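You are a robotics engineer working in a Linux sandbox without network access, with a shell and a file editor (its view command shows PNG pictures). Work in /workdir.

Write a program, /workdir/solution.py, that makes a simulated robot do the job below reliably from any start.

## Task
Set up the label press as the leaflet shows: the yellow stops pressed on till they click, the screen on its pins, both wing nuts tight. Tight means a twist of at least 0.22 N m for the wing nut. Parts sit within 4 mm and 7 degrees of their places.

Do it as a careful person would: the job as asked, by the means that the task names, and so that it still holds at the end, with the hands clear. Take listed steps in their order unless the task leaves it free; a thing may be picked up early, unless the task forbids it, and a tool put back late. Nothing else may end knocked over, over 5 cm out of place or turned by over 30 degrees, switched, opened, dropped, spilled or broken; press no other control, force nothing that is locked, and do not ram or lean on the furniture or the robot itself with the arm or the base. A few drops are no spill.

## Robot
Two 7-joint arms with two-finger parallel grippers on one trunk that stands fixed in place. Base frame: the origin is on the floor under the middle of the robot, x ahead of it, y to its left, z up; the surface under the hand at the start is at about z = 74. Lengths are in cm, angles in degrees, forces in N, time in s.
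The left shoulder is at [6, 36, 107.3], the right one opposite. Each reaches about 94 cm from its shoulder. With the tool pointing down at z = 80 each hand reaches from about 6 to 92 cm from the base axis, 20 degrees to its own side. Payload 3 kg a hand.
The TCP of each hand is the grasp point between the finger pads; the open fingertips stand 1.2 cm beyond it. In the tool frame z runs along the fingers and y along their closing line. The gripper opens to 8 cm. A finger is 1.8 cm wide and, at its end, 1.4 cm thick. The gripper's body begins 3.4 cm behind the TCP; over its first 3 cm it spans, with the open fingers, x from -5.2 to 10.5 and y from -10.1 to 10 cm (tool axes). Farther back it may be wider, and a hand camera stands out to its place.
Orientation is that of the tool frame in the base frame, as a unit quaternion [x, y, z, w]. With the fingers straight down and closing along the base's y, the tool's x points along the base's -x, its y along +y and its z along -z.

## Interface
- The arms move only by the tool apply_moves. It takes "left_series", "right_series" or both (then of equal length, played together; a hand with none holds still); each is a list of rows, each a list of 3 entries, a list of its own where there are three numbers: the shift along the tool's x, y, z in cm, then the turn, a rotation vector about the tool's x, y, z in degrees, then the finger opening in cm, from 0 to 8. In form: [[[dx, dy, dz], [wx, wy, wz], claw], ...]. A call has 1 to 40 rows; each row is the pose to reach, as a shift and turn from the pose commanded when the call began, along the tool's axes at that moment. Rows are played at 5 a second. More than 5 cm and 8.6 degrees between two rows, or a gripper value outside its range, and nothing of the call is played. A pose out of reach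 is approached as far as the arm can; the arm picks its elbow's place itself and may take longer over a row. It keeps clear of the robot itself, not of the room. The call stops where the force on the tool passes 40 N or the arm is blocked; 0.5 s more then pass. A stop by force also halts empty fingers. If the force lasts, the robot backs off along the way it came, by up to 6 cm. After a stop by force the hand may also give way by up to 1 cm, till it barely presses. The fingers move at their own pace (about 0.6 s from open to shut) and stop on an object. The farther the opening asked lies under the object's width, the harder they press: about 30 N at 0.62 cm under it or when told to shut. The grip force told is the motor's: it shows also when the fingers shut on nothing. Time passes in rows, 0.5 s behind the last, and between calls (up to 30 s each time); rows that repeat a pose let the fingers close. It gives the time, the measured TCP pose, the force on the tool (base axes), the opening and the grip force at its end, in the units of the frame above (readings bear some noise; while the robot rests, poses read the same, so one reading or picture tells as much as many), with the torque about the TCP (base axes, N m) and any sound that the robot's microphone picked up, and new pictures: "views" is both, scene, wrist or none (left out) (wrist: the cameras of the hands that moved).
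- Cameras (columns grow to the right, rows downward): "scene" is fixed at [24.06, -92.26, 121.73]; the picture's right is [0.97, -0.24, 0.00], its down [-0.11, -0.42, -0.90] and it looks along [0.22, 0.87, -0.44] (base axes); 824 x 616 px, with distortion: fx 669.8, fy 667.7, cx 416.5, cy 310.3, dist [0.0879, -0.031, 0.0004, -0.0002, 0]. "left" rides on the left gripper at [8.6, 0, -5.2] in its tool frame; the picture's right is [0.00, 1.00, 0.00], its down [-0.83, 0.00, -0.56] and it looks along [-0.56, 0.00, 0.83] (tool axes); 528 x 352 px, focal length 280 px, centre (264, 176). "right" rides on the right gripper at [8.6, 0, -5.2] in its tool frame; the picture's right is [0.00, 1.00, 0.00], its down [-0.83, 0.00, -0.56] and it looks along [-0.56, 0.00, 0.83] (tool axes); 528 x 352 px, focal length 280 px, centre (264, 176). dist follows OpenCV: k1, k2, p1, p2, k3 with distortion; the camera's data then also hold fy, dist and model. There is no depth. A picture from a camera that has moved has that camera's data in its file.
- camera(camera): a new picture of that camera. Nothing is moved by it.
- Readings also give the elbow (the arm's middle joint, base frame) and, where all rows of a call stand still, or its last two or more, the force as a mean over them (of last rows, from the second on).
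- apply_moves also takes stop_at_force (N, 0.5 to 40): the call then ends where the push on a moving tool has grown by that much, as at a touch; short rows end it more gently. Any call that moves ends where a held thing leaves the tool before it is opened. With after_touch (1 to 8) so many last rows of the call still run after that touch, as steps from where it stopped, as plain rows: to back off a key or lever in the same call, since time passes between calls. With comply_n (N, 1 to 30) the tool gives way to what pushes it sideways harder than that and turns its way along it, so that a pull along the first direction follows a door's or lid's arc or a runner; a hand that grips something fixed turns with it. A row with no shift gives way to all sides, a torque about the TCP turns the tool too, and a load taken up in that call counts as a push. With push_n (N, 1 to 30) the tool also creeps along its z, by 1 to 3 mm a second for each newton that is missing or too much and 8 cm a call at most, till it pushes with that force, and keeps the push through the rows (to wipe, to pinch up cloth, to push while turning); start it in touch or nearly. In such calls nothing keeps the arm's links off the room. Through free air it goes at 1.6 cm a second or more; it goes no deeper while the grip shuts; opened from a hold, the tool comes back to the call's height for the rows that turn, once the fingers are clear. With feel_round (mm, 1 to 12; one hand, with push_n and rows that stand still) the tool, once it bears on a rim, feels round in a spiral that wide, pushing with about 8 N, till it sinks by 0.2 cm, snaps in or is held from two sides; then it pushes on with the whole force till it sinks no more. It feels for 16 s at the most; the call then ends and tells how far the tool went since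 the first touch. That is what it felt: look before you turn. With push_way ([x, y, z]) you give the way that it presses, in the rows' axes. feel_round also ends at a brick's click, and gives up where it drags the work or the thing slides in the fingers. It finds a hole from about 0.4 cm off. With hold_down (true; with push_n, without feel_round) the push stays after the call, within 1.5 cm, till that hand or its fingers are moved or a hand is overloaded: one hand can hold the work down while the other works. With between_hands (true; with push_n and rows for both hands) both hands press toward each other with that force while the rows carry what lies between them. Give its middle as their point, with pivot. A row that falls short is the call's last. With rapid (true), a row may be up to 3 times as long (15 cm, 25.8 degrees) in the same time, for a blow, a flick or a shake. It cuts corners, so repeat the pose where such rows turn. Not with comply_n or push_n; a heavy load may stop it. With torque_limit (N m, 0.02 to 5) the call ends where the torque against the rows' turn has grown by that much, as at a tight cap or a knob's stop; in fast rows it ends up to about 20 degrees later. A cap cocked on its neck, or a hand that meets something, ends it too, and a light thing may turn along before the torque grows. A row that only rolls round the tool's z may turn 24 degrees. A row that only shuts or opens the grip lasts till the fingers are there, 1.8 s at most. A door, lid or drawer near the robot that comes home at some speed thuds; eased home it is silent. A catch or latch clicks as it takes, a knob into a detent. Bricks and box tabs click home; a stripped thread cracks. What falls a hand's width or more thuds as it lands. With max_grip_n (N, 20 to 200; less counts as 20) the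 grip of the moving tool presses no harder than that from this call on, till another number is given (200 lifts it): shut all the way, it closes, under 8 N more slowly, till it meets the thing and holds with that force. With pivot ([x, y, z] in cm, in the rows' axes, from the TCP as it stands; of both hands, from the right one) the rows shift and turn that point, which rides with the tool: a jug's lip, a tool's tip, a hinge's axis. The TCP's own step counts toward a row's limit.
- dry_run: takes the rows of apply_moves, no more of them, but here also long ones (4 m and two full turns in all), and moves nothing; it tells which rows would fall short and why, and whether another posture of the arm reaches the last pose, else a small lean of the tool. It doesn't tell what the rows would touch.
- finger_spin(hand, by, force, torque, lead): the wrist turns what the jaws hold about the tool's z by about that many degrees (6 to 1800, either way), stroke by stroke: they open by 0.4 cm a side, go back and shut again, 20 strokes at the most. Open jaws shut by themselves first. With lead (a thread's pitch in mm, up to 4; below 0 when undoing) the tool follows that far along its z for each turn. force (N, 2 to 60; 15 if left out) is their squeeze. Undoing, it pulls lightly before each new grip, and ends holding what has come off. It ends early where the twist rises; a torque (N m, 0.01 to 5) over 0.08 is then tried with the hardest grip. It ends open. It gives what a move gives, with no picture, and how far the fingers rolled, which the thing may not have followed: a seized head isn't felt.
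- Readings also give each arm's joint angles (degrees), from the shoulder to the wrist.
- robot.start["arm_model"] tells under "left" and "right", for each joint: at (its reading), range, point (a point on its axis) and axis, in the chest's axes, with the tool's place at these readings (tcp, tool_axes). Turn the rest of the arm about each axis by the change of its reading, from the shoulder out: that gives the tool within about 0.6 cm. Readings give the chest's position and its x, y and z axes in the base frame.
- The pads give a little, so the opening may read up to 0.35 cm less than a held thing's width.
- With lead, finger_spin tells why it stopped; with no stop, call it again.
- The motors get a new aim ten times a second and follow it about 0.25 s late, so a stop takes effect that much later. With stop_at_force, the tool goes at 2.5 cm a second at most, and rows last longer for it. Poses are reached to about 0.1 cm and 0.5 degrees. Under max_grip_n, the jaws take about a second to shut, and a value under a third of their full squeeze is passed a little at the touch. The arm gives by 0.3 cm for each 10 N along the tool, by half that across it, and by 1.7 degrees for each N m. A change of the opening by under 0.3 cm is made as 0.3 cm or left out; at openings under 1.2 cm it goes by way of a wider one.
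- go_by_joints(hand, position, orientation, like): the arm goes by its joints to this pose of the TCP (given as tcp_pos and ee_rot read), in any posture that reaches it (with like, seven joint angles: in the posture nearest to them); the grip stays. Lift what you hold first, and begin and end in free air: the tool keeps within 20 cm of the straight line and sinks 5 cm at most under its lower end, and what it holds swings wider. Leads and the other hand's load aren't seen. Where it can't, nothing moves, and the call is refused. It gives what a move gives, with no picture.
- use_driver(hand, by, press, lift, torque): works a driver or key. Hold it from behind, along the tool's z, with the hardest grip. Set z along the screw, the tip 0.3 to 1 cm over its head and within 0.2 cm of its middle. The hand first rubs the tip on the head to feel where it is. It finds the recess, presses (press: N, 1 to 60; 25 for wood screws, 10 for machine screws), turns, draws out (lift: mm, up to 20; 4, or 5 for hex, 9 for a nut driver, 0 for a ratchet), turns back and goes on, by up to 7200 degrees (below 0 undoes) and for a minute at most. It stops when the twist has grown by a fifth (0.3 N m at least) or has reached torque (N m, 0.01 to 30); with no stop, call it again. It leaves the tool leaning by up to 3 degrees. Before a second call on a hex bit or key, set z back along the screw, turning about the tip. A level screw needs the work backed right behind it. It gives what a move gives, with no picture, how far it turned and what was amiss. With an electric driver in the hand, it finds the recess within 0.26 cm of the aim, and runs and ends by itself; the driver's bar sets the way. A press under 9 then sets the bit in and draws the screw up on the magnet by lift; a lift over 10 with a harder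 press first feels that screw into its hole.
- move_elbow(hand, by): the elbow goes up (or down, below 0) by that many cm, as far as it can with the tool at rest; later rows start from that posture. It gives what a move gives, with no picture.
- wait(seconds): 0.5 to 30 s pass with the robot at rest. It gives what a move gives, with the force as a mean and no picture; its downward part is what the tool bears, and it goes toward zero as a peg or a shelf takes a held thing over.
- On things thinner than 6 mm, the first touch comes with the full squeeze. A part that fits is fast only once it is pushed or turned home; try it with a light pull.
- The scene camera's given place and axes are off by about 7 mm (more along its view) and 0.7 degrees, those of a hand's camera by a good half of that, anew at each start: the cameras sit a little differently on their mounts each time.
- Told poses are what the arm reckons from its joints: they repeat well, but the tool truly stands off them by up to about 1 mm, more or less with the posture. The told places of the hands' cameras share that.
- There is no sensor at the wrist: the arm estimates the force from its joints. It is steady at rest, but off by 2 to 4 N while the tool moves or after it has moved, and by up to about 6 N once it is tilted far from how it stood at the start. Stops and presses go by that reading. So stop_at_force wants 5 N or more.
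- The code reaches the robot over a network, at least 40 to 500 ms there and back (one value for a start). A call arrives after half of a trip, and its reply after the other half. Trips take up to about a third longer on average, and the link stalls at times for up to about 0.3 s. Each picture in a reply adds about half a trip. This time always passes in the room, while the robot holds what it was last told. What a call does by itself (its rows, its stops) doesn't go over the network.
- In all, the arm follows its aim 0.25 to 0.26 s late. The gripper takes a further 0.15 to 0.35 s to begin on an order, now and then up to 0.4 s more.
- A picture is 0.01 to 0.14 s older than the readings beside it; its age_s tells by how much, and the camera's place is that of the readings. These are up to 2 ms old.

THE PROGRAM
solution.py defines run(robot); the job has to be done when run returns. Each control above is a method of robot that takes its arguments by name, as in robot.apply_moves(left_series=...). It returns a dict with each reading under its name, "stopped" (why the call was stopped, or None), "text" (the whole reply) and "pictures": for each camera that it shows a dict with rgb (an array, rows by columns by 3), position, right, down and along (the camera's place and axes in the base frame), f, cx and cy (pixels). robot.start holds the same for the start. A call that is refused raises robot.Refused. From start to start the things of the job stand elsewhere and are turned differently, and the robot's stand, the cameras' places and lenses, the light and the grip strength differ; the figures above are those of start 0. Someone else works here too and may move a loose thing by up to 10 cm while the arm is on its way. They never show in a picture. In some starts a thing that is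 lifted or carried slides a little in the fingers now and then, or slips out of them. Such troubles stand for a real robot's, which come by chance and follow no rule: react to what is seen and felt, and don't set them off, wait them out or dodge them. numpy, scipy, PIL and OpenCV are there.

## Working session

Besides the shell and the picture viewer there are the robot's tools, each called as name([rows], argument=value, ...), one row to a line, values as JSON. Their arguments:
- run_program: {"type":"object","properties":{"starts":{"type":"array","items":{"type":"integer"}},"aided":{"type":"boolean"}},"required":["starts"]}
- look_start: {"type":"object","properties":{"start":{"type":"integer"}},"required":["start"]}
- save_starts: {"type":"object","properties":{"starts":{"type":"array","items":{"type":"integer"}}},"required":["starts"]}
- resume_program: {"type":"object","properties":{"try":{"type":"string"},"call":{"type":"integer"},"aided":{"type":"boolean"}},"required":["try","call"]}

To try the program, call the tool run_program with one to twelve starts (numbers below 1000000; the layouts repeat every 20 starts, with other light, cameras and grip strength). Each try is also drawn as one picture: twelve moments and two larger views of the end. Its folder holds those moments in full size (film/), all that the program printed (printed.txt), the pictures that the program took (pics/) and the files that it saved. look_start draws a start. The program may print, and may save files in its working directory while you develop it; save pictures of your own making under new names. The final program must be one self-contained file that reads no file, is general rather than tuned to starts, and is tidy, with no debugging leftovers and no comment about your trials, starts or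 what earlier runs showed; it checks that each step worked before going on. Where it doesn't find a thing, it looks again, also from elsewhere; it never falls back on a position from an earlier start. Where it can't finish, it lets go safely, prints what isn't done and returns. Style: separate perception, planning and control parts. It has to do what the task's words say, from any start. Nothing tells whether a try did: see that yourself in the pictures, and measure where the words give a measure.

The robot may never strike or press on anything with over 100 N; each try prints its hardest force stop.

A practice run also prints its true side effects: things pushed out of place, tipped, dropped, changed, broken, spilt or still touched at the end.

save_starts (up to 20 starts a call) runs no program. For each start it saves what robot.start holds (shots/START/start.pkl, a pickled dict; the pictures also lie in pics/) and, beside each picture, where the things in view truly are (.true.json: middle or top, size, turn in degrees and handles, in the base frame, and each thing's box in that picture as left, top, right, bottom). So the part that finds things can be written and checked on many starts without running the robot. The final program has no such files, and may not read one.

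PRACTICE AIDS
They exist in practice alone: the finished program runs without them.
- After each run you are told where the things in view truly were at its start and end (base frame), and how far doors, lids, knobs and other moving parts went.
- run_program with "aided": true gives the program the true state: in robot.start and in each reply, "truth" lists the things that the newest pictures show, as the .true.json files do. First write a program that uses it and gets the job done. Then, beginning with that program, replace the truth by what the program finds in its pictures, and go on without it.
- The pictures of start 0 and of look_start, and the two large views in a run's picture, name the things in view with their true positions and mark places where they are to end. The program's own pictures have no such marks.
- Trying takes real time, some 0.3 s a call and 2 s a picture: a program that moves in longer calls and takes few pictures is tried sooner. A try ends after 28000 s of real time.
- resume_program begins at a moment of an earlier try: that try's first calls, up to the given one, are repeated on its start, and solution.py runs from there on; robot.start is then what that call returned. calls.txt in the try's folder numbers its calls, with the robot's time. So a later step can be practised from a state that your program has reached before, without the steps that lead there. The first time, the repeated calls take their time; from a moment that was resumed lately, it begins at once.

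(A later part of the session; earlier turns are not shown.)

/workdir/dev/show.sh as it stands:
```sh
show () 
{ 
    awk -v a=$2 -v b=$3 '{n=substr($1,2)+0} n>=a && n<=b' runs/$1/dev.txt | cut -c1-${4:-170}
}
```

```bash
cd /workdir && cut -c1-200 /tmp/bash_jobs.1000/3679222dce23/stdout | head -60
```

```text
0 8s []
1 8s ['MISSING leaflet']
2 7s ['MISSING leaflet']
3 8s []
4 11s []
5 8s []
6 8s ['MISSING leaflet']
7 7s []
8 8s ['MISSING leaflet']
9 8s ['MISSING leaflet']
10 8s []
11 8s ['MISSING leaflet']
12 10s ['MISSING leaflet']
13 8s ['MISSING leaflet']
14 7s ['MISSING leaflet']
15 12s ['squeegee d0.8 q0.48']
16 8s ['MISSING leaflet']
17 8s ['MISSING leaflet']
18 10s ['MISSING leaflet']
19 8s ['MISSING leaflet']
0 sto:L21L\L sto:L22L\L sto:DRAG[17. -1.] pla:L res:L res:L18 scr:R bar:R10>10 was:R was:R nut:R/25>11RR nut:~R9>8R11R cou:R11 cou:R14 pot:R squ:R 52s
1 sto:R15L/R sto:R/R\R sto:R/12>8R\R pla:L res:L res:R scr:L12>12L bar:R was:R was:R nut:R17R nut:RRR cou:L cou:R pot:L squ:R 46s
2 sto:RR\R sto:R8L\R sto:R/12>12L\L pla:L res:L res:R scr:L bar:R was:R was:R nut:R12R nut:R18L9>7R cou:R cou:R pot:L squ:R 41s
3 sto:R\R sto:R/8R sto:R\R8 pla:L/17>8L res:L>8 res:L25 scr:R12 bar:R was:R was:R nut:R20RR nut:LRR cou:L cou:L11 pot:L squ:R 29s
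4 sto:R\R sto:RL/L8 sto:~R17>11RL/L8 pla:L res:R/R res:R>12 scr:L bar:R was:R was:R nut:L13L nut:~R\15>9RR cou:L7 cou:R pot:L/R squ:R\R/>80 61s
5 sto:R/12>8R\R sto:L12L\L sto:R16R\8R pla:L res:L>8 res:R scr:L11 bar:R was:R was:R nut:RRL13 nut:~L/9LL9 cou:L7 cou:R pot:L/L squ:R 53s
6 sto:R/7R sto:LR\L sto:R\L pla:L res:R11 res:R scr:L bar:R was:R was:R nut:RL nut:R/R8R cou:L8 cou:R pot:L squ:R 26s
7 sto:R/10>9R/R sto:RR/R sto:R/23R pla:L res:R8 res:R scr:L bar:R was:R was:R nut:R10L11 nut:R/9RR cou:L10 cou:L15 pot:L/L squ:R 33s
8 sto:L21R\R sto:R\15R sto:R\20R pla:L res:R res:R scr:L bar:R was:R was:R nut:~RRR nut:~L>9R7R cou:L cou:L pot:L squ:R14 21s
9 sto:RR/R sto:R\R sto:RR/R pla:L res:R res:R20 scr:L bar:R was:R was:R nut:RRR nut:~L7LR cou:R cou:R pot:L squ:R7 25s
10 sto:R/14>8R\R7 sto:R/20>11R/R sto:~RRR/R pla:L res:R8 res:L18 scr:L bar:R was:R was:R nut:L17LR nut:R14R cou:L cou:R pot:L19 squ:R 60s
11 sto:R\13R sto:R\R sto:~R/21>16RR/R pla:L res:R9 res:R12 scr:R bar:R was:R was:R nut:R9RR nut:RR cou:R cou:R pot:L/R squ:R 26s
12 sto:RR\R sto:RR\R sto:~RRR\R pla:L res:R res:L scr:L bar:R was:R was:R nut:RR nut:R13R cou:L>11 cou:L>9 pot:L squ:R 28s
13 sto:R\15R/7R sto:RR\R sto:R/11>8R/R pla:L res:R res:DRAG[20.  4.] scr:L bar:R was:R was:R nut:R10R nut:~LLL cou:R cou:R pot:L squ:R/9R\>79 66s
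14 sto:R13R/R sto:R\R/R sto:R/R pla:L res:R res:~R26>14L scr:L bar:R was:R was:R nut:R9R nut:R15R cou:R23 cou:L pot:R squ:R 36s
15 sto:R18>7R\R sto:RR\R sto:L12L\L pla:L res:L res:L scr:L bar:R was:R was:R nut:R11R nut:~LR16R cou:L19 cou:L8 pot:L/L squ:~R8>8RR/R\>79 65s
16 sto:R/9>8R\R sto:RR\R sto:R/12R8 pla:L res:R res:R scr:L bar:R10>10 was:R was:R nut:R35>8RR nut:~LLR cou:L/9>8R cou:R pot:R squ:R/9>79 46s
17 sto:RR\R sto:LL\L sto:L22>9L\L pla:L8 res:L8 res:R scr:L bar:R was:R was:R nut:R/19>11RR nut:R20R cou:R cou:L20 pot:L squ:R/21>33 54s
18 sto:R14R\R sto:RR/R sto:R\R pla:L17 res:L res:R scr:L bar:R was:R was:R nut:L/25>11LL nut:L10L9 cou:L cou:R14 pot:L20 squ:R/18>33 47s
19 sto:R\R sto:R\R sto:R/7R pla:L res:R/R res:R scr:L bar:R was:R was:R nut:R18R nut:~L8L7R cou:R cou:~R17>11R pot:L squ:R 27s
```

run_program(starts=[60,53,29,30])

```text
start 60: the program ran to its end; ended at 1666 s after 700 calls; force stops 0; side effects: none; picture: runs/038_start60/film.png
truly, at the start (base frame, cm): white platen middle [53.4, 44.7, 75.0], turned 47.0 degrees; rubber screen rest middle [28.2, -19.6, 75.1], turned 96.0 degrees; rubber screen rest middle [30.8, -24.5, 75.1], turned -11.0 degrees; printing screen middle [49.6, 24.0, 75.0], turned -89.0 degrees; clamp bar middle [60.7, -26.2, 75.5], turned -91.0 degrees; thick washer middle [58.9, -37.4, 75.3], turned -91.0 degrees; counterweight middle [35.6, 23.4, 74.6], turned -146.0 degrees; thick washer middle [58.8, -42.8, 75.3], turned -91.0 degrees; counterweight middle [27.4, 22.6, 74.6], turned -141.0 degrees; squeegee middle [43.8, -30.6, 77.0], turned 18.0 degrees; ink pot middle [59.9, 12.1, 76.8], turned -179.0 degrees; yellow lay stop middle [58.6, -4.4, 74.7], turned -72.0 degrees; yellow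 lay stop middle [29.7, -13.3, 74.7], turned -127.0 degrees; yellow lay stop middle [29.8, -6.6, 74.7], turned 64.0 degrees; wing nut middle [29.1, 4.0, 74.7], turned -63.0 degrees; wing nut middle [31.8, -45.5, 74.7], turned -65.0 degrees
truly, at the end (base frame, cm): rubber screen rest middle [34.0, 2.0, 76.6], turned 110.0 degrees; rubber screen rest middle [34.0, -8.0, 76.6], turned -10.0 degrees; printing screen middle [41.9, -3.0, 78.8], turned -90.0 degrees; clamp bar middle [51.9, -2.9, 80.1], turned -90.0 degrees; thick washer middle [52.0, 2.1, 80.5], turned -180.0 degrees; counterweight middle [58.6, -2.9, 79.2], turned -145.0 degrees; thick washer middle [52.0, -8.0, 80.5], turned -91.0 degrees; counterweight middle [58.6, -3.0, 80.4], turned -142.0 degrees; squeegee middle [41.1, -15.5, 78.9], turned -91.0 degrees; ink pot middle [41.1, 8.9, 78.3], turned -105.0 degrees; wing nut middle [52.0, -8.0, 81.7], turned 40.0 degrees; wing nut middle [52.0, 2.0, 81.7], turned -153.0 degrees; slotted block middle [42.5, -41.5, 75.5], turned -90.0 degrees; ribbed rest middle [60.3, -31.8, 74.6], turned -92.0 degrees
truly, parts that move: hinged press rail turns from 0 (shut) to 35 (open) degrees: -0 at the start, -0 to -0 on the way, -0 at the end
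The press is set up.

start 53: the program ran to its end; ended at 2703 s after 940 calls; force stops 0; side effects: none; picture: runs/038_start53/film.png
truly, at the start (base frame, cm): white platen middle [66.3, 36.0, 75.0], turned 91.0 degrees; rubber screen rest middle [71.8, -8.9, 75.1], turned 178.0 degrees; rubber screen rest middle [51.7, -43.9, 75.1], turned 24.0 degrees; printing screen middle [65.4, 16.9, 75.0], turned -96.0 degrees; clamp bar middle [65.3, -36.5, 75.5], turned -89.0 degrees; thick washer middle [64.0, -47.8, 75.3], turned -89.0 degrees; counterweight middle [38.8, 1.3, 74.6], turned -66.0 degrees; thick washer middle [64.1, -53.2, 75.3], turned -89.0 degrees; counterweight middle [49.8, 8.1, 74.6], turned -142.0 degrees; squeegee middle [42.3, -50.8, 74.9], turned -36.0 degrees; ink pot middle [45.5, 21.4, 76.8], turned -107.0 degrees; yellow lay stop middle [37.1, -46.9, 74.7], turned -135.0 degrees; yellow lay stop middle [48.8, -60.4, 74.7], turned -157.0 degrees; yellow lay stop middle [39.3, -23.2, 74.7], turned 180.0 degrees; wing nut middle [39.2, -9.5, 74.7], turned -48.0 degrees; wing nut middle [54.6, -37.9, 74.7], turned -63.0 degrees
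truly, at the end (base frame, cm): white platen middle [52.0, -13.0, 76.5], turned 91.0 degrees; rubber screen rest middle [44.1, -18.0, 76.6], turned 162.0 degrees; rubber screen rest middle [44.0, -8.0, 76.6], turned 25.0 degrees; printing screen middle [52.0, -12.9, 78.8], turned -90.0 degrees; clamp bar middle [62.0, -12.9, 80.1], turned 90.0 degrees; thick washer middle [62.0, -8.0, 80.5], turned 1.0 degrees; counterweight middle [38.8, 1.3, 74.6], turned -66.0 degrees; thick washer middle [63.4, -41.7, 74.5], turned -51.0 degrees; counterweight middle [49.8, 8.1, 74.6], turned -142.0 degrees; squeegee middle [42.3, -50.8, 74.9], turned -36.0 degrees; ink pot middle [45.5, 21.4, 76.8], turned -107.0 degrees; wing nut middle [39.2, -9.5, 74.7], turned -48.0 degrees; wing nut middle [54.6, -37.9, 74.7], turned -63.0 degrees; slotted block middle [52.5, -51.5, 75.5], turned -90.0 degrees; ribbed rest middle [63.4, -42.3, 74.6], turned -86.0 degrees
Stopped, as the washer is not where it was. Not done: washer, wing nut, wing nut, counterweight, counterweight, ink pot, squeegee.

start 29: the program ran to its end; ended at 1276 s after 567 calls; force stops 0; side effects: none; picture: runs/038_start29/film.png
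truly, at the start (base frame, cm): white platen middle [66.4, 36.3, 75.0], turned -113.0 degrees; rubber screen rest middle [49.9, -30.2, 75.1], turned 30.0 degrees; rubber screen rest middle [51.2, -36.0, 75.1], turned 122.0 degrees; printing screen middle [67.9, 15.0, 75.0], turned 4.0 degrees; clamp bar middle [77.7, -41.7, 75.5], turned -95.0 degrees; thick washer middle [75.3, -52.8, 75.3], turned -95.0 degrees; counterweight middle [48.8, 15.2, 74.6], turned 69.0 degrees; thick washer middle [74.8, -58.2, 75.3], turned -95.0 degrees; counterweight middle [41.2, -4.7, 74.6], turned 0.0 degrees; squeegee middle [41.8, -23.8, 77.0], turned 12.0 degrees; ink pot middle [53.3, 33.7, 76.8], turned 170.0 degrees; yellow lay stop middle [57.3, -60.8, 74.7], turned -29.0 degrees; yellow lay stop middle [69.2, -61.0, 74.7], turned -84.0 degrees; yellow lay stop middle [76.0, -67.5, 74.7], turned -87.0 degrees; wing nut middle [62.4, -40.1, 74.7], turned 118.0 degrees; wing nut middle [42.9, -13.2, 74.7], turned 150.0 degrees
truly, at the end (base frame, cm): white platen middle [57.1, -12.9, 76.5], turned -90.0 degrees; rubber screen rest middle [49.0, -18.0, 76.6], turned 107.0 degrees; rubber screen rest middle [49.0, -8.0, 76.6], turned 140.0 degrees; printing screen middle [57.0, -13.0, 78.8], turned -90.0 degrees; clamp bar middle [67.0, -13.0, 80.1], turned -90.0 degrees; thick washer middle [67.0, -8.0, 80.5], turned -179.0 degrees; counterweight middle [73.6, -13.0, 80.4], turned 69.0 degrees; thick washer middle [67.1, -18.0, 80.5], turned -80.0 degrees; counterweight middle [73.7, -13.0, 79.2], turned 0.0 degrees; squeegee middle [56.0, -25.5, 78.9], turned 90.0 degrees; ink pot middle [56.0, -0.9, 78.3], turned 95.0 degrees; wing nut middle [67.0, -8.0, 81.7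], turned -169.0 degrees; wing nut middle [67.0, -18.0, 81.7], turned -179.0 degrees; slotted block middle [57.5, -51.5, 75.5], turned -90.0 degrees
The press is set up.

start 30: the program ran to its end; ended at 3167 s after 1079 calls; force stops 0; side effects: none; picture: runs/038_start30/film.png
truly, at the start (base frame, cm): white platen middle [59.1, 42.8, 75.0], turned 9.0 degrees; rubber screen rest middle [39.4, -24.5, 75.1], turned 129.0 degrees; rubber screen rest middle [46.1, -22.4, 75.1], turned -178.0 degrees; printing screen middle [54.7, 26.8, 75.0], turned -79.0 degrees; clamp bar middle [56.5, -27.4, 75.5], turned -89.0 degrees; thick washer middle [55.3, -38.7, 75.3], turned -89.0 degrees; counterweight middle [28.1, -4.6, 74.6], turned 122.0 degrees; thick washer middle [55.4, -44.1, 75.3], turned -89.0 degrees; squeegee middle [72.5, -27.5, 77.0], turned 172.0 degrees; ink pot middle [38.5, 35.9, 76.8], turned -89.0 degrees; yellow lay stop middle [70.0, -19.6, 74.7], turned -29.0 degrees; yellow lay stop middle [27.9, -38.5, 74.7], turned -33.0 degrees; yellow lay stop middle [35.9, -32.5, 74.7], turned -70.0 degrees; wing nut middle [48.7, -28.4, 74.7], turned -140.0 degrees; wing nut middle [36.8, -19.7, 74.7], turned -7.0 degrees; label press leaflet middle [78.1, 8.1, 87.3], turned -91.0 degrees
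truly, at the end (base frame, cm): rubber screen rest middle [34.0, -8.0, 76.6], turned 159.0 degrees; rubber screen rest middle [34.0, 2.0, 76.6], turned -117.0 degrees; printing screen middle [42.1, -2.9, 78.8], turned -90.0 degrees; clamp bar middle [52.0, -3.0, 80.1], turned -90.0 degrees; thick washer middle [52.0, -8.0, 80.5], turned -27.0 degrees; counterweight middle [58.5, -3.0, 79.2], turned -58.0 degrees; thick washer middle [52.0, 2.0, 80.5], turned 85.0 degrees; counterweight middle [58.6, -2.9, 80.4], turned 0.0 degrees; squeegee middle [40.9, -15.5, 78.9], turned 90.0 degrees; ink pot middle [41.0, 9.0, 78.3], turned -164.0 degrees; wing nut middle [52.0, -8.0, 81.7], turned -159.0 degrees; wing nut middle [52.0, 2.0, 81.7], turned -137.0 degrees; slotted block middle [42.5, -41.5, 75.5], turned -90.0 degrees; ribbed rest middle [57.1, -32.9, 74.6], turned -90.0 degrees
truly, parts that move: hinged press rail turns from 0 (shut) to 35 (open) degrees: -0 at the start, -0 to -0 on the way, -0 at the end
The press is set up.
```

```bash
cd /workdir && cat dev/ev.sh; dev/ev.sh 038 150 60
```

```text
#!/bin/bash
# notable events of a run
for f in runs/$1*/dev.txt; do echo "## $f"; grep -E "DROPPED|DRAG|search |FELT|SETBACK|MISSED|SLID|VETO|FELL|FAILED|look_near|overlook|NONE|ROUGH| ! " $f | grep -v "recover SETBACK\|None snap\|torque grew\|as much as was\|advance SETBACK" | cut -c1-${2:-170} | head -${3:-30}; done
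## runs/038_start29/dev.txt
[29] overlook
## runs/038_start30/dev.txt
[29] overlook
[97]   ! apply_moves stopped in row 3 (right hand): it sank and bears again, or is held from two sides; the commanded pose is now the measured one 
[97] enter FELT [ 0.05 -0.06]
[106] right FELL SHORT at [ 31.4 -38.5  83.5] yaw -17 pitch 0 goal [ 28.3 -38.7  81.5] yaw -34 pitch 40 37 joints [-64. -67.  92. 174.  90.  67. -40.]
[109] right FELL SHORT at [ 31.3 -39.   83.4] yaw -32 pitch -0 goal [ 28.3 -38.7  81.5] yaw -34 pitch 40 24 joints [-64. -67.  93. 174.  90.  66. -25.
[109] take SETBACK the right arm did not get through
[116] right FELL SHORT at [ 31.3 -38.6  83.4] yaw -18 pitch 0 goal [ 28.3 -38.7  81.5] yaw -34 pitch 40 37 joints [-64. -67.  93. 174.  90.  67. -39.]
[119] right FELL SHORT at [ 31.3 -38.9  83.6] yaw -33 pitch 0 goal [ 28.3 -38.7  81.5] yaw -34 pitch 40 24 joints [-64. -68.  93. 174.  90.  68. -24.]
[119] take SETBACK the right arm did not get through
[122] right FELL SHORT at [ 31.3 -39.1  83.4] yaw -34 pitch -0 goal [ 28.3 -38.7  81.5] yaw -34 pitch 40 24 joints [-65. -67.  93. 174.  90.  67. -24.
[125] right FELL SHORT at [ 31.3 -39.1  83.4] yaw -35 pitch -0 goal [ 28.3 -38.7  81.5] yaw -34 pitch 40 24 joints [-65. -66.  93. 174.  90.  66. -24.
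[125] take SETBACK the right arm did not get through
[128] right FELL SHORT at [ 31.3 -39.   83.5] yaw -34 pitch 0 goal [ 28.3 -38.7  81.5] yaw -34 pitch 40 24 joints [-65. -67.  93. 174.  90.  67. -24.]
[131] right FELL SHORT at [ 31.4 -39.   83.5] yaw -35 pitch 0 goal [ 28.3 -38.7  81.5] yaw -34 pitch 40 24 joints [-65. -67.  92. 174.  90.  67. -23.]
[131] take SETBACK the right arm did not get through
[134] right FELL SHORT at [ 31.4 -39.   83.5] yaw -35 pitch 0 goal [ 28.3 -38.7  81.5] yaw -34 pitch 40 24 joints [-65. -67.  92. 174.  90.  67. -24.]
[137] right FELL SHORT at [ 31.3 -39.   83.4] yaw -35 pitch 0 goal [ 28.3 -38.7  81.5] yaw -34 pitch 40 24 joints [-65. -68.  93. 174.  90.  67. -24.]
[137] take SETBACK the right arm did not get through
[140] right FELL SHORT at [ 31.3 -39.1  83.4] yaw -35 pitch 0 goal [ 28.3 -38.7  81.5] yaw -34 pitch 40 24 joints [-65. -67.  93. 174.  90.  66. -24.]
[143] right FELL SHORT at [ 31.3 -39.   83.5] yaw -34 pitch 0 goal [ 28.3 -38.7  81.5] yaw -34 pitch 40 24 joints [-65. -67.  93. 174.  90.  67. -24.]
[143] take SETBACK the right arm did not get through
[146] right FELL SHORT at [ 31.4 -39.   83.5] yaw -35 pitch 0 goal [ 28.3 -38.7  81.5] yaw -34 pitch 40 24 joints [-65. -66.  93. 174.  90.  66. -23.]
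[149] right FELL SHORT at [ 31.3 -39.1  83.4] yaw -34 pitch 0 goal [ 28.3 -38.7  81.5] yaw -34 pitch 40 24 joints [-65. -67.  93. 174.  90.  66. -24.]
[149] take SETBACK the right arm did not get through
[152] right FELL SHORT at [ 31.3 -39.   83.4] yaw -35 pitch -0 goal [ 28.3 -38.7  81.5] yaw -34 pitch 40 24 joints [-65. -66.  93. 174.  90.  66. -23.
[155] right FELL SHORT at [ 31.4 -38.9  83.5] yaw -35 pitch 0 goal [ 28.3 -38.7  81.5] yaw -34 pitch 40 24 joints [-65. -67.  93. 174.  90.  67. -23.]
[155] take SETBACK the right arm did not get through
[208] next_transfer yellow stop  ROUGH right [ 69.9 -19.5  75.3] yaw 105 pitch 0 c1 -> [ 65.9 -36.9  75.3] yaw 45 pitch 0 c1 
[210] take SETBACK the yellow stop lies turned another way
[210] next_transfer yellow stop  ROUGH right [ 69.9 -19.5  75.3] yaw 75 pitch -0 c10 -> [ 65.9 -36.9  75.3] yaw 15 pitch 0 c6 
[224] recheck SETBACK the yellow stop is not where it was
[224] take SETBACK the yellow stop is not where it was
[228] look_near yellow stop [ 65.99 -36.89  74.68] True [array([ 65.52, -35.74,  74.68])]
[328]   ! apply_moves stopped in row 3 (left hand): it sank and bears again, or is held from two sides; the commanded pose is now the measured one 
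[328] enter FELT [-0.13 -0.02]
[377]   ! apply_moves stopped in row 10 (right hand): the held thing left the tool; the commanded pose is now the measured one 
[377] right FELL SHORT at [ 54.1 -26.8  84.4] yaw -56 pitch -0 goal [52.   2.1 87.5] yaw 0 pitch -0 22 joints [ 44.  17. -31. 138.  18.  28.  54.] [ 1
[378] mount SETBACK the washer is not where it was
[382] look_near washer [ 54.09 -26.79  75.  ] True [array([ 55.23, -38.6 ,  75.31]), array([ 54.01, -26.58,  74.11])]
[394]   ! apply_moves stopped in row 9 (right hand): the held thing left the tool; the commanded pose is now the measured one 
[394] right FELL SHORT at [ 54.1 -24.8  84.4] yaw 31 pitch 0 goal [51.9  2.1 87.5] yaw 90 pitch -0 20 joints [ 10.  15.   3. 138.  -2.  27. -16.] [ 13
[395] mount SETBACK the washer is not where it was
[401] look_near washer [ 54.09 -24.83  75.  ] True [array([ 54.01, -26.58,  74.11]), array([ 53.68, -29.26,  74.82])]
[413] take SETBACK the washer is not where it was
[419] look_near washer [ 53.71 -29.27  74.75] True [array([ 54.01, -26.58,  74.11]), array([ 53.77, -28.38,  74.11])]
[419] next_transfer washer  ROUGH left [ 53.2 -28.4  75.5] yaw 180 pitch 14 c76 -> [62.5 15.1 75.5] yaw -0 pitch 14 c20 
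[431] take SETBACK the washer is not where it was
[436] look_near washer [ 53.71 -28.49  74.16] True [array([ 54.01, -26.58,  74.11]), array([ 53.73, -28.49,  74.11])]
[436] next_transfer washer  ROUGH left [ 53.2 -28.5  75.5] yaw 0 pitch -14 c91 -> [61.4 14.8 75.5] yaw 30 pitch -14 c22 
[448] take SETBACK the washer is not where it was
[453] look_near washer [ 53.77 -28.47  74.29] True [array([ 54.01, -26.58,  74.11]), array([ 53.72, -29.  ,  74.11])]
[453] next_transfer washer  ROUGH left [ 53.1 -29.   75.5] yaw 180 pitch 14 c95 -> [62.5 15.1 75.5] yaw -0 pitch 14 c20 
[465] take SETBACK the washer is not where it was
[470] look_near washer [ 53.68 -29.03  74.17] True [array([ 54.01, -26.58,  74.11]), array([ 53.72, -28.99,  74.11])]
[470] next_transfer washer  ROUGH left [ 53.1 -29.   75.5] yaw 0 pitch -14 c110 -> [61.4 14.8 75.5] yaw 30 pitch -14 c22 
[482] take SETBACK the washer is not where it was
[487] look_near washer [ 53.73 -29.02  74.28] True [array([ 54.01, -26.58,  74.11]), array([ 53.7 , -29.  ,  74.11])]
[487] next_transfer washer  ROUGH left [ 53.1 -29.   75.5] yaw 180 pitch 14 c110 -> [62.5 15.1 75.5] yaw -0 pitch 14 c20 
[498] take SETBACK the washer is not where it was
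[503] look_near washer [ 53.7  -29.03  74.18] True [array([ 54.01, -26.58,  74.11]), array([ 53.72, -29.  ,  74.11])]
## runs/038_start53/dev.txt
[29] overlook
[145]   ! apply_moves stopped in row 3 (right hand): it sank and bears again, or is held from two sides; the commanded pose is now the measured one sn
[145] enter FELT [-0.08  0.01]
[189]   ! apply_moves stopped in row 3 (right hand): it sank and bears again, or is held from two sides; the commanded pose is now the measured one sn
[189] enter FELT [-0.   -0.01]
[228] next_transfer rubber rest DRAG TOUCH right [70.6 -4.9 77.6] yaw 16 pitch 0 c26 -> [68.7 -0.3 77.6] yaw 16 pitch 0 c26 
[239] look_near rubber rest [70.85 -6.57 75.15] True [array([71.84, -8.85, 75.15])]
[239] next_transfer rubber rest DRAG TOUCH left [70.8 -4.9 77.6] yaw 16 pitch 0 c26 -> [68.2  1.6 77.6] yaw 16 pitch 0 c26 
[252] look_near rubber rest [70.5  -5.62 75.15] True [array([71.72, -8.55, 75.15])]
[252] next_transfer rubber rest DRAG TOUCH right [68.2 -5.1 77.6] yaw 40 pitch 0 c28 -> [65.5  1.4 77.6] yaw 40 pitch 0 c28 
[263] look_near rubber rest [70.38 -5.32 75.15] True [array([71.75, -8.49, 75.15])]
[263] next_transfer rubber rest DRAG TOUCH left [68.2 -5.1 77.6] yaw 40 pitch 0 c28 -> [67.1 -2.3 77.6] yaw 40 pitch 0 c28 
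[276] look_near rubber rest [71.18 -7.11 75.15] True [array([71.57, -8.26, 75.15])]
[276] next_transfer rubber rest DRAG TOUCH right [71.1 -8.4 77.6] yaw 16 pitch 0 c30 -> [69.2 -3.8 77.6] yaw 16 pitch 0 c30 
[287] look_near rubber rest [70.61 -5.95 75.15] True [array([71.6 , -8.2 , 75.15])]
[287] next_transfer rubber rest DRAG TOUCH left [67.8 -5.  77.6] yaw -136 pitch -0 c28 -> [65.9 -0.4 77.6] yaw -136 pitch -0 c28 
[300] look_near rubber rest [70.65 -5.89 75.15] True [array([71.52, -8.13, 75.15])]
[300] next_transfer rubber rest DRAG TOUCH left [69.7 -3.8 77.6] yaw 16 pitch 0 c28 -> [67.8  0.8 77.6] yaw 16 pitch 0 c28 
[317] look_near rubber rest [70.57 -5.82 75.15] True [array([71.54, -8.11, 75.15])]
[317] next_transfer rubber rest DRAG TOUCH right [70.3 -3.8 79.1] yaw 16 pitch 0 c30 -> [68.4  0.8 79.1] yaw 16 pitch 0 c30 
[328] look_near rubber rest [70.58 -5.8  75.15] True [array([71.55, -8.05, 75.15])]
[328] next_transfer rubber rest DRAG TOUCH left [71.  -8.2 77.6] yaw 16 pitch 0 c29 -> [69.1 -3.6 77.6] yaw 16 pitch 0 c29 
[341] look_near rubber rest [70.59 -5.74 75.15] True [array([71.51, -8.08, 75.15])]
[341] next_transfer rubber rest DRAG TOUCH right [67.7 -4.9 77.6] yaw -136 pitch -0 c28 -> [65.8 -0.2 77.6] yaw -136 pitch -0 c28 
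[353] look_near rubber rest [70.55 -5.77 75.15] True [array([71.52, -8.01, 75.15])]
[353] next_transfer rubber rest DRAG TOUCH right [71.  -8.7 78.2] yaw 0 pitch 0 c38 -> [69.1 -4.1 78.2] yaw 0 pitch 0 c38 
[364] look_near rubber rest [70.56 -5.7  75.15] True [array([71.52, -8.  , 75.15])]
[364] next_transfer rubber rest DRAG TOUCH right [ 71.6 -12.3  80.3] yaw 8 pitch 0 c40 -> [69.7 -7.7 80.3] yaw 8 pitch 0 c40 
[375] look_near rubber rest [70.56 -5.69 75.15] True [array([71.51, -8.01, 75.15])]
[375] next_transfer rubber rest DRAG TOUCH right [68.5 -4.8 77.6] yaw 32 pitch 0 c28 -> [66.6 -0.2 77.6] yaw 32 pitch 0 c28 
[386] look_near rubber rest [70.56 -5.7  75.15] True [array([71.39, -7.78, 75.15])]
[386] next_transfer rubber rest DRAG TOUCH right [ 70.1 -13.   79.1] yaw -16 pitch 0 c30 -> [ 69.5 -11.4  79.1] yaw -16 pitch 0 c30 
[397] look_near rubber rest [71.07 -7.   75.15] True [array([71.32, -7.68, 75.15])]
[397] next_transfer rubber rest DRAG TOUCH left [ 70.1 -12.7  79.1] yaw -16 pitch 0 c30 -> [ 69.4 -11.1  79.1] yaw -16 pitch 0 c30 
[412] look_near rubber rest [71.   -6.89 75.15] True [array([71.25, -7.62, 75.15])]
[412] next_transfer rubber rest DRAG TOUCH left [68.2 -4.1 79.1] yaw 32 pitch -0 c37 -> [66.3  0.6 79.1] yaw 32 pitch -0 c37 
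[425] look_near rubber rest [70.29 -5.31 75.15] True [array([71.24, -7.62, 75.15])]
[425] next_transfer rubber rest DRAG TOUCH right [68.2 -3.9 79.1] yaw 32 pitch -0 c37 -> [66.2  0.8 79.1] yaw 32 pitch -0 c37 
[436] look_near rubber rest [70.28 -5.31 75.15] True [array([71.26, -7.57, 75.15])]
[436] next_transfer rubber rest DRAG TOUCH left [71.4 -8.7 78.2] yaw 8 pitch 0 c36 -> [69.5 -4.1 78.2] yaw 8 pitch 0 c36 
[449] look_near rubber rest [70.3  -5.26 75.15] True [array([71.19, -7.57, 75.15])]
[449] next_transfer rubber rest DRAG TOUCH right [ 71.3 -10.8  81.3] yaw 0 pitch 0 c41 -> [69.4 -6.2 81.3] yaw 0 pitch 0 c41 
[460] look_near rubber rest [70.23 -5.26 75.15] True [array([71.  , -7.15, 75.15])]
[524]   ! apply_moves stopped in row 13 (right hand): the held thing left the tool; the commanded pose is now the measured one 
[524] right FELL SHORT at [ 63.4 -36.6  84.3] yaw -57 pitch -0 goal [62.  -8.  87.4] yaw -0 pitch -0 24 joints [ 21.  26. -21. 122.  16.  35.  45.] [ 
[525] mount SETBACK the washer is not where it was
[531] look_near washer [ 63.37 -36.61  75.  ] True [array([ 63.99, -47.61,  75.31]), array([ 64.84, -40.93,  75.06])]
[561] take SETBACK the washer is not where it was
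[567] look_near washer [ 65.2  -41.09  74.93] True [array([ 65.62, -41.18,  74.58])]
[567] next_transfer washer  ROUGH right [ 65.8 -41.2  76. ] yaw 0 pitch 22 c39 -> [42.1 11.1 75.5] yaw 30 pitch 22 c12 
[578] take SETBACK the washer is not where it was
[584] look_near washer [ 65.69 -41.23  74.42] True [array([ 65.73, -41.51,  74.59])]
[584] next_transfer washer  ROUGH right [ 65.9 -41.5  76. ] yaw -0 pitch 22 c54 -> [42.1 11.1 75.5] yaw 30 pitch 22 c12 
[595] take SETBACK the washer is not where it was
[601] look_near washer [ 65.77 -41.55  74.44] True [array([ 65.55, -41.36,  74.59])]
[601] next_transfer washer  ROUGH right [ 65.7 -41.4  76. ] yaw 0 pitch 22 c69 -> [42.1 11.1 75.5] yaw 30 pitch 22 c12 
[611] take SETBACK the washer is not where it was
[615] look_near washer [ 65.63 -41.39  74.48] True [array([ 65.5 , -42.01,  75.31])]
[617] recheck SETBACK the washer is not where it was
[617] take SETBACK the washer is not where it was
## runs/038_start60/dev.txt
[29] overlook
[173] next_transfer yellow stop DRAG TOUCH right [57.7 -1.4 80.3] yaw 8 pitch 0 c44 -> [62.3 -3.4 80.3] yaw 8 pitch 0 c44 
[185] look_near yellow stop [60.78 -5.32 74.68] True [array([58.5 , -4.36, 74.68])]
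[185] next_transfer yellow stop DRAG TOUCH left [57.  -1.6 80.3] yaw 16 pitch 0 c47 -> [59.6 -8.1 80.3] yaw 16 pitch 0 c47 
[187] left FELL SHORT at [59.7 -8.1 86.7] yaw 16 pitch -0 goal [59.6 -8.1 86.3] yaw 16 pitch -0 37 joints [ 42.  76.   9.  25. -25. 110.  61.] [ 46.  
[187] next_transfer yellow stop DRAG TOUCH left [57.1 -1.6 80.3] yaw -168 pitch 0 c47 -> [59.1 -6.2 80.3] yaw -168 pitch 0 c47 
[191] left FELL SHORT at [59.  -6.2 86.2] yaw -168 pitch -0 goal [59.1 -6.2 86.3] yaw -168 pitch -0 49 joints [  41.   77.   19.   26.  -40.  116. -12
[191] next_transfer yellow stop DRAG TOUCH right [57.  -1.6 80.3] yaw 16 pitch 0 c47 -> [59.6 -8.1 80.3] yaw 16 pitch 0 c47 
[205] look_near yellow stop [59.84 -7.6  74.68] True [array([60.29, -8.25, 74.68])]
[205] next_transfer yellow stop  ROUGH right [61.6 -8.4 75.5] yaw -15 pitch 14 c22 -> [ 51.2 -25.1  75.5] yaw -15 pitch 14 c18 
[310]   ! apply_moves stopped in row 3 (left hand): it sank and bears again, or is held from two sides; the commanded pose is now the measured one 
[310] enter FELT [-0.01  0.01]
[483]   ! apply_moves stopped in row 1 (right hand): the held thing left the tool; the commanded pose is now the measured one 
[485] next_transfer wing nut  ROUGH right [29.   3.8 75.3] yaw 180 pitch 0 c8 -> [ 49.9 -24.8  75.3] yaw -0 pitch 0 c8 
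[501] recheck SETBACK the wing nut is not where it was
[501] take SETBACK the wing nut is not where it was
[507] look_near wing nut [ 49.85 -25.07  74.75] True [array([ 49.51, -24.6 ,  74.75])]
[666] insert MISSED
[673] insert MISSED
[673] mount SETBACK the squeegee does not go into its place
```

```bash
cd /workdir && . dev/show.sh; show 038_start53 505 945 150 | grep -v "advance SETBACK\|recover SETBACK\|t: \|lower" | sed -n 1,95p
```

```text
[513] confirm True  [(0.85, array([-0.01,  0.09]))]
[513] == checkpoint step 8
[513] next_transfer washer   right [ 64.1 -53.   76.4] yaw -90 pitch 0 c0 -> [62.  -8.  81.6] yaw -0 pitch 0 c0 FINAL
[513] cramped UNWIND right [ 62.  -12.9  84.1] yaw 90 pitch -1 [-16.  36.  39. 114. -33.  41. -46.] [ 22.  29.   0. 115.   1.  36. -69.]
[517] recheck washer q 0.90 cert 0.0 [ 64.06 -53.08  75.31] None
[522] set_opening 0.0 gap 2.02 grip 22.8
[523] take in hand off nominal [ 0.    0.   -0.18]
[524]   ! apply_moves stopped in row 13 (right hand): the held thing left the tool; the commanded pose is now the measured one 
[524] right FELL SHORT at [ 63.4 -36.6  84.3] yaw -57 pitch -0 goal [62.  -8.  87.4] yaw -0 pitch -0 24 joints [ 21.  26. -21. 122.  16.  35.  45.] [ 
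[525] mount SETBACK the washer is not where it was
[531] look_near washer [ 63.37 -36.61  75.  ] True [array([ 63.99, -47.61,  75.31]), array([ 64.84, -40.93,  75.06])]
[531] next_transfer washer   right [ 64.  -47.6  76.4] yaw 0 pitch 0 c0 -> [62.  -8.  81.6] yaw 90 pitch 0 c0 FINAL
[533] recheck washer q 0.86 cert 0.0 [ 63.95 -47.7   75.31] None
[539] set_opening 0.0 gap 2.1 grip 23.7
[540] take in hand off nominal [ 0.03 -0.   -0.14]
[550] confirm True  [(0.82, array([-0.02,  0.07]))]
[550] == checkpoint step 9
[550] next_transfer washer   right [ 65.4 -40.9  76.1] yaw -0 pitch 27 c12 -> [42.  11.  75.3] yaw 30 pitch 0 c0 
[552] recheck washer q 0.59 cert 0.0 [ 65.16 -41.09  75.06] None
[558] set_opening 0.0 gap 0.0 grip 18.1
[561] take SETBACK the washer is not where it was
[567] look_near washer [ 65.2  -41.09  74.93] True [array([ 65.62, -41.18,  74.58])]
[567] next_transfer washer  ROUGH right [ 65.8 -41.2  76. ] yaw 0 pitch 22 c39 -> [42.1 11.1 75.5] yaw 30 pitch 22 c12 
[569] recheck washer q 0.86 cert 0.0 [ 65.64 -41.24  74.58] None
[575] set_opening 0.0 gap 0.0 grip 18.0
[578] take SETBACK the washer is not where it was
[584] look_near washer [ 65.69 -41.23  74.42] True [array([ 65.73, -41.51,  74.59])]
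[584] next_transfer washer  ROUGH right [ 65.9 -41.5  76. ] yaw -0 pitch 22 c54 -> [42.1 11.1 75.5] yaw 30 pitch 22 c12 
[586] recheck washer q 0.80 cert 0.0 [ 65.71 -41.55  74.59] None
[592] set_opening 0.0 gap 0.0 grip 18.2
[595] take SETBACK the washer is not where it was
[601] look_near washer [ 65.77 -41.55  74.44] True [array([ 65.55, -41.36,  74.59])]
[601] next_transfer washer  ROUGH right [ 65.7 -41.4  76. ] yaw 0 pitch 22 c69 -> [42.1 11.1 75.5] yaw 30 pitch 22 c12 
[603] recheck washer q 0.91 cert 0.0 [ 65.55 -41.4   74.59] None
[608] set_opening 0.0 gap 0.0 grip 17.8
[611] take SETBACK the washer is not where it was
[615] look_near washer [ 65.63 -41.39  74.48] True [array([ 65.5 , -42.01,  75.31])]
[615] next_transfer washer   right [ 65.5 -42.   76.4] yaw -90 pitch 0 c0 -> [ 62.  -18.   81.6] yaw -0 pitch 0 c0 FINAL
[617] recheck SETBACK the washer is not where it was
[617] take SETBACK the washer is not where it was
[623] look_near washer [ 65.5  -42.01  75.31] True [array([ 65.52, -41.34,  74.61])]
[623] next_transfer washer  ROUGH right [ 65.7 -41.3  76. ] yaw 0 pitch 22 c84 -> [42.1 11.1 75.5] yaw 30 pitch 22 c12 
[623] cramped UNWIND right [ 65.  -38.5  84.1] yaw -80 pitch -8 [ 40.  35. -41. 119.  25.  35.  64.] [  1.  27.  -2. 119. -12.  33.  89.]
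[627] recheck washer q 0.90 cert 0.0 [ 65.51 -41.4   74.61] None
[632] set_opening 0.0 gap 0.0 grip 17.9
[635] take SETBACK the washer is not where it was
[641] look_near washer [ 65.6  -41.4   74.47] True [array([ 65.54, -41.35,  74.6 ])]
[641] next_transfer washer  ROUGH right [ 65.7 -41.4  76. ] yaw -0 pitch 22 c100 -> [42.1 11.1 75.5] yaw 30 pitch 22 c13 
[643] recheck washer q 0.96 cert 0.0 [ 65.57 -41.4   74.6 ] None
[649] set_opening 0.0 gap 0.0 grip 18.4
[652] take SETBACK the washer is not where it was
[656] look_near washer [ 65.63 -41.42  74.45] True [array([ 65.36, -41.39,  75.31])]
[656] next_transfer washer   right [ 65.4 -41.4  76.4] yaw 90 pitch 0 c0 -> [ 62.  -18.   81.6] yaw -0 pitch 0 c0 FINAL
[658] recheck washer q 0.61 cert 0.0 [ 65.51 -41.89  75.31] None
[664] set_opening 0.0 gap 0.0 grip 17.8
[667] take SETBACK the washer is not where it was
[671] look_near washer [ 65.5  -41.79  75.12] True [array([ 65.47, -41.38,  75.31])]
[671] next_transfer washer   right [ 65.5 -41.4  76.4] yaw -180 pitch 0 c2 -> [ 62.  -18.   81.6] yaw -0 pitch 0 c0 FINAL
[673] recheck SETBACK the washer is not where it was
[673] take SETBACK the washer is not where it was
[677] look_near washer [ 65.47 -41.38  75.31] True [array([ 65.46, -41.39,  75.31])]
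[677] next_transfer washer   right [ 65.5 -41.4  76.4] yaw -90 pitch 0 c15 -> [ 62.  -18.   81.6] yaw -0 pitch 0 c0 FINAL
[679] recheck washer q 0.56 cert 0.0 [ 65.49 -41.    75.31] None
[684] set_opening 0.0 gap 3.72 grip 20.7
[687] take SETBACK the washer is not where it was
[691] look_near washer [ 65.5  -41.08  75.15] True [array([ 65.47, -41.35,  75.31])]
[691] next_transfer washer   right [ 65.5 -41.4  76.4] yaw 90 pitch 0 c15 -> [ 62.  -18.   81.6] yaw -0 pitch 0 c0 FINAL
[693] recheck washer q 0.56 cert 0.0 [ 65.55 -41.86  75.31] None
[699] set_opening 0.0 gap 0.0 grip 17.7
[702] take SETBACK the washer is not where it was
[706] look_near washer [ 65.59 -41.75  75.11] True [array([ 65.6 , -42.06,  75.31])]
[706] next_transfer washer   right [ 65.6 -42.1  76.4] yaw -180 pitch 0 c17 -> [ 62.  -18.   81.6] yaw -0 pitch 0 c0 FINAL
[708] recheck SETBACK the washer is not where it was
[708] take SETBACK the washer is not where it was
[712] look_near washer [ 65.6  -42.06  75.31] True [array([ 65.52, -41.36,  75.31])]
[712] next_transfer washer   right [ 65.5 -41.4  76.4] yaw -90 pitch 0 c30 -> [ 62.  -18.   81.6] yaw -0 pitch 0 c0 FINAL
[714] recheck washer q 0.61 cert 0.0 [ 65.66 -40.98  75.31] None
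[720] set_opening 0.0 gap 0.0 grip 17.6
[723] take SETBACK the washer is not where it was
[727] look_near washer [ 65.66 -41.05  75.19] True [array([ 65.55, -41.37,  75.31])]
[727] next_transfer washer   right [ 65.6 -41.4  76.4] yaw 90 pitch 0 c30 -> [ 62.  -18.   81.6] yaw -0 pitch 0 c0 FINAL
[729] recheck SETBACK the washer is not where it was
[729] take SETBACK the washer is not where it was
[731] cramped UNWIND right [ 64.2 -41.3  97.5] yaw 0 pitch 20 [ 27.  28. -38.  98.  14.  80. -15.] [-4. 24. -0. 98. -2. 79. -4.]
[735] look_near washer [ 65.55 -41.37  75.31] True [array([ 65.55, -41.36,  75.31])]
[735] next_transfer washer   right [ 65.6 -41.4  76.4] yaw -180 pitch 0 c32 -> [ 62.  -18.   81.6] yaw -0 pitch 0 c0 FINAL
[737] recheck SETBACK the washer is not where it was
[737] take SETBACK the washer is not where it was
[741] look_near washer [ 65.55 -41.36  75.31] True [array([ 65.54, -41.36,  75.31])]
[741] next_transfer washer   right [ 65.5 -41.4  76.4] yaw -90 pitch 0 c45 -> [ 62.  -18.   81.6] yaw -0 pitch 0 c0 FINAL
[743] recheck washer q 0.62 cert 0.0 [ 65.67 -40.98  75.31] None
[749] set_opening 0.0 gap 0.0 grip 18.0
[752] take SETBACK the washer is not where it was
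[756] look_near washer [ 65.67 -41.06  75.16] True [array([ 65.65, -41.33,  75.31])]
[756] next_transfer washer   right [ 65.7 -41.3  76.4] yaw 90 pitch 0 c45 -> [ 62.  -18.   81.6] yaw -0 pitch 0 c0 FINAL
```

```bash
cd /workdir && ls runs/038_start53/pics | awk -F_ '$1>=528 && $1<=680' | grep png | tr '\n' ' '; python3 - <<'E'
import cv2,glob,numpy as np
def crop(run,n,w=200,h=150,c=None,s=3):
    f=glob.glob(f'/workdir/runs/{run}/pics/*{n}_*.png')[0]; return cv2.imread(f)
E
```

```text
528_left.png 534_left.png 536_left.png 538_left.png 541_left.png 543_left.png 545_left.png 551_left.png 555_right.png 557_right.png 560_right.png 562_right.png 564_right.png 570_right.png 574_right.png 576_right.png 580_right.png 584_right.png 586_right.png 589_right.png 591_right.png 593_right.png 598_right.png 600_right.png 602_right.png 608_right.png 610_right.png 612_right.png 621_right.png 623_right.png 625_right.png 628_right.png 630_right.png 639_right.png 641_right.png 643_right.png 645_right.png 647_right.png 656_right.png 658_right.png 660_right.png 662_right.png 665_right.png 673_right.png 675_right.png 677_right.png 679_right.png 
```

```bash
cd /workdir && . dev/show.sh; show 038_start30 500 800 150 | grep -v "advance SETBACK\|recover SETBACK\|t: \|lower\|take SETBACK\|recheck" | sed -n 1,60p
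```

```text
[503] look_near washer [ 53.7  -29.03  74.18] True [array([ 54.01, -26.58,  74.11]), array([ 53.72, -29.  ,  74.11])]
[503] next_transfer washer  ROUGH left [ 53.1 -29.   75.5] yaw 0 pitch -14 c125 -> [61.4 14.8 75.5] yaw 30 pitch -14 c22 
[511] set_opening 0.0 gap 0.0 grip 27.6
[519] look_near washer [ 53.74 -29.03  74.27] True [array([ 54.01, -26.58,  74.11]), array([ 53.74, -29.01,  74.11])]
[519] next_transfer washer  ROUGH left [ 53.2 -29.   75.5] yaw 180 pitch 14 c126 -> [62.5 15.1 75.5] yaw -0 pitch 14 c20 
[528] set_opening 0.0 gap 0.0 grip 28.0
[536] look_near washer [ 53.65 -29.02  74.08] True [array([ 54.01, -26.58,  74.11]), array([ 53.73, -29.02,  74.11])]
[536] next_transfer washer  ROUGH left [ 53.1 -29.   75.5] yaw 0 pitch -14 c140 -> [61.4 14.8 75.5] yaw 30 pitch -14 c22 
[544] set_opening 0.0 gap 0.0 grip 28.3
[550] cramped UNWIND right [ 52.3 -29.1  96.5] yaw 0 pitch 20 [-33.   7.  41. 126.  -2.  68.  10.] [  7.   5.   0. 126.   3.  68.   6.]
[554] look_near washer [ 53.75 -29.04  74.26] True [array([ 54.01, -26.58,  74.11]), array([ 53.74, -29.03,  74.11])]
[554] next_transfer washer  ROUGH left [ 53.2 -29.   75.5] yaw 180 pitch 14 c141 -> [62.5 15.1 75.5] yaw -0 pitch 14 c20 
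[563] set_opening 0.0 gap 0.0 grip 27.7
[571] look_near washer [ 53.72 -29.06  74.17] True [array([ 54.01, -26.58,  74.11]), array([ 53.74, -29.03,  74.11])]
[571] next_transfer washer  ROUGH left [ 53.2 -29.   75.5] yaw 0 pitch -14 c155 -> [61.4 14.8 75.5] yaw 30 pitch -14 c22 
[579] set_opening 0.0 gap 0.0 grip 27.8
[587] look_near washer [ 53.7  -29.04  74.31] True [array([ 54.01, -26.58,  74.11]), array([ 53.77, -29.03,  74.11])]
[587] next_transfer washer  ROUGH left [ 53.2 -29.   75.5] yaw 180 pitch 14 c156 -> [62.5 15.1 75.5] yaw -0 pitch 14 c20 
[596] set_opening 0.0 gap 0.0 grip 27.7
[604] look_near washer [ 53.69 -29.07  74.14] True [array([ 54.01, -26.58,  74.11]), array([ 53.75, -29.04,  74.11])]
[604] next_transfer washer  ROUGH left [ 53.2 -29.   75.5] yaw 0 pitch -14 c170 -> [61.4 14.8 75.5] yaw 30 pitch -14 c22 
[612] set_opening 0.0 gap 0.0 grip 28.0
[622] look_near washer [ 53.77 -29.05  74.26] True [array([ 54.01, -26.58,  74.11]), array([ 53.77, -29.  ,  74.11])]
[622] next_transfer washer  ROUGH left [ 53.2 -29.   75.5] yaw 180 pitch 14 c170 -> [62.5 15.1 75.5] yaw -0 pitch 14 c20 
[630] set_opening 0.0 gap 0.0 grip 27.9
[638] look_near washer [ 53.72 -29.02  74.18] True [array([ 54.01, -26.58,  74.11]), array([ 53.74, -29.07,  74.11])]
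[638] next_transfer washer  ROUGH left [ 53.2 -29.1  75.5] yaw 0 pitch -14 c185 -> [61.4 14.8 75.5] yaw 30 pitch -14 c22 
[646] set_opening 0.0 gap 0.0 grip 28.1
[652] cramped UNWIND right [ 52.4 -29.1  96.4] yaw 0 pitch 20 [-36.   8.  44. 125.  -3.  69.  10.] [  7.   6.   0. 125.   3.  69.   6.]
[656] look_near washer [ 53.83 -29.07  74.23] True [array([ 54.01, -26.58,  74.11]), array([ 53.73, -29.08,  74.11])]
[656] next_transfer washer  ROUGH left [ 53.2 -29.1  75.5] yaw 180 pitch 14 c186 -> [62.5 15.1 75.5] yaw -0 pitch 14 c20 
[665] set_opening 0.0 gap 0.0 grip 27.8
[673] look_near washer [ 53.69 -29.1   74.11] True [array([ 54.01, -26.58,  74.11]), array([ 53.77, -29.16,  74.11])]
[673] next_transfer washer  ROUGH left [ 53.2 -29.2  75.5] yaw 0 pitch -14 c201 -> [61.4 14.8 75.5] yaw 30 pitch -14 c22 
[681] set_opening 0.0 gap 0.0 grip 27.2
[689] look_near washer [ 53.8  -29.16  74.26] True [array([ 54.01, -26.58,  74.11]), array([ 53.81, -29.27,  74.11])]
[689] next_transfer washer  ROUGH left [ 53.2 -29.3  75.5] yaw 180 pitch 14 c202 -> [62.5 15.1 75.5] yaw -0 pitch 14 c20 
[698] set_opening 0.0 gap 0.0 grip 27.8
[706] look_near washer [ 53.73 -29.29  74.11] True [array([ 54.01, -26.58,  74.11]), array([ 53.87, -29.74,  74.11])]
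[706] next_transfer washer  ROUGH left [ 53.1 -29.8  75.5] yaw 0 pitch -22 c223 -> [42.7 19.1 75.5] yaw 180 pitch -22 c23 
[714] set_opening 0.0 gap 0.0 grip 27.7
[722] look_near washer [ 53.91 -29.71  74.26] True [array([ 54.01, -26.58,  74.11]), array([ 53.97, -29.69,  74.11])]
[722] next_transfer washer DRAG TOUCH right [ 52.7 -26.8  75.9] yaw 96 pitch -0 c34 -> [ 47.7 -21.8  75.9] yaw 96 pitch -0 c34 
[728] set_opening 0.0 gap 0.0 grip 28.0
[733] look_near washer [ 51.54 -24.11  74.11] True [array([ 53.97, -29.69,  74.11]), array([ 51.25, -25.13,  74.11])]
[733] next_transfer washer   right [ 51.2 -25.1  75.2] yaw 1 pitch 0 c17 -> [51.9  2.1 81.6] yaw -180 pitch 0 c1 FINAL
[741] set_opening 0.0 gap 2.06 grip 35.8
[742] take in hand off nominal [-0.01 -0.   -0.02]
[752] confirm True  [(0.7, array([0.01, 0.  ]))]
[752] == checkpoint step 9
[752] next_transfer washer  ROUGH right [ 53.3 -29.7  75.5] yaw 0 pitch 22 c24 -> [ 65.2 -18.9  75.5] yaw 0 pitch 22 c20 
[760] set_opening 0.0 gap 2.0 grip 36.3
[761] take in hand off nominal [ 0.09 -0.   -0.04]
[766] next_transfer washer   right [ 65.9 -18.9  75.2] yaw 1 pitch 0 c0 -> [51.9 -7.9 81.6] yaw 0 pitch 0 c0 FINAL
[774] set_opening 0.0 gap 2.05 grip 36.1
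[775] take in hand off nominal [ 0.01  0.   -0.03]
[785] confirm True  [(0.79, array([ 0.05, -0.02]))]
[785] == checkpoint step 10
[785] next_transfer wing nut   left [ 36.7 -20.1  75.3] yaw -97 pitch 0 c16 -> [61.5 14.8 75.3] yaw -150 pitch 0 c2 
[793] set_opening 0.0 gap 3.88 grip 35.7
```

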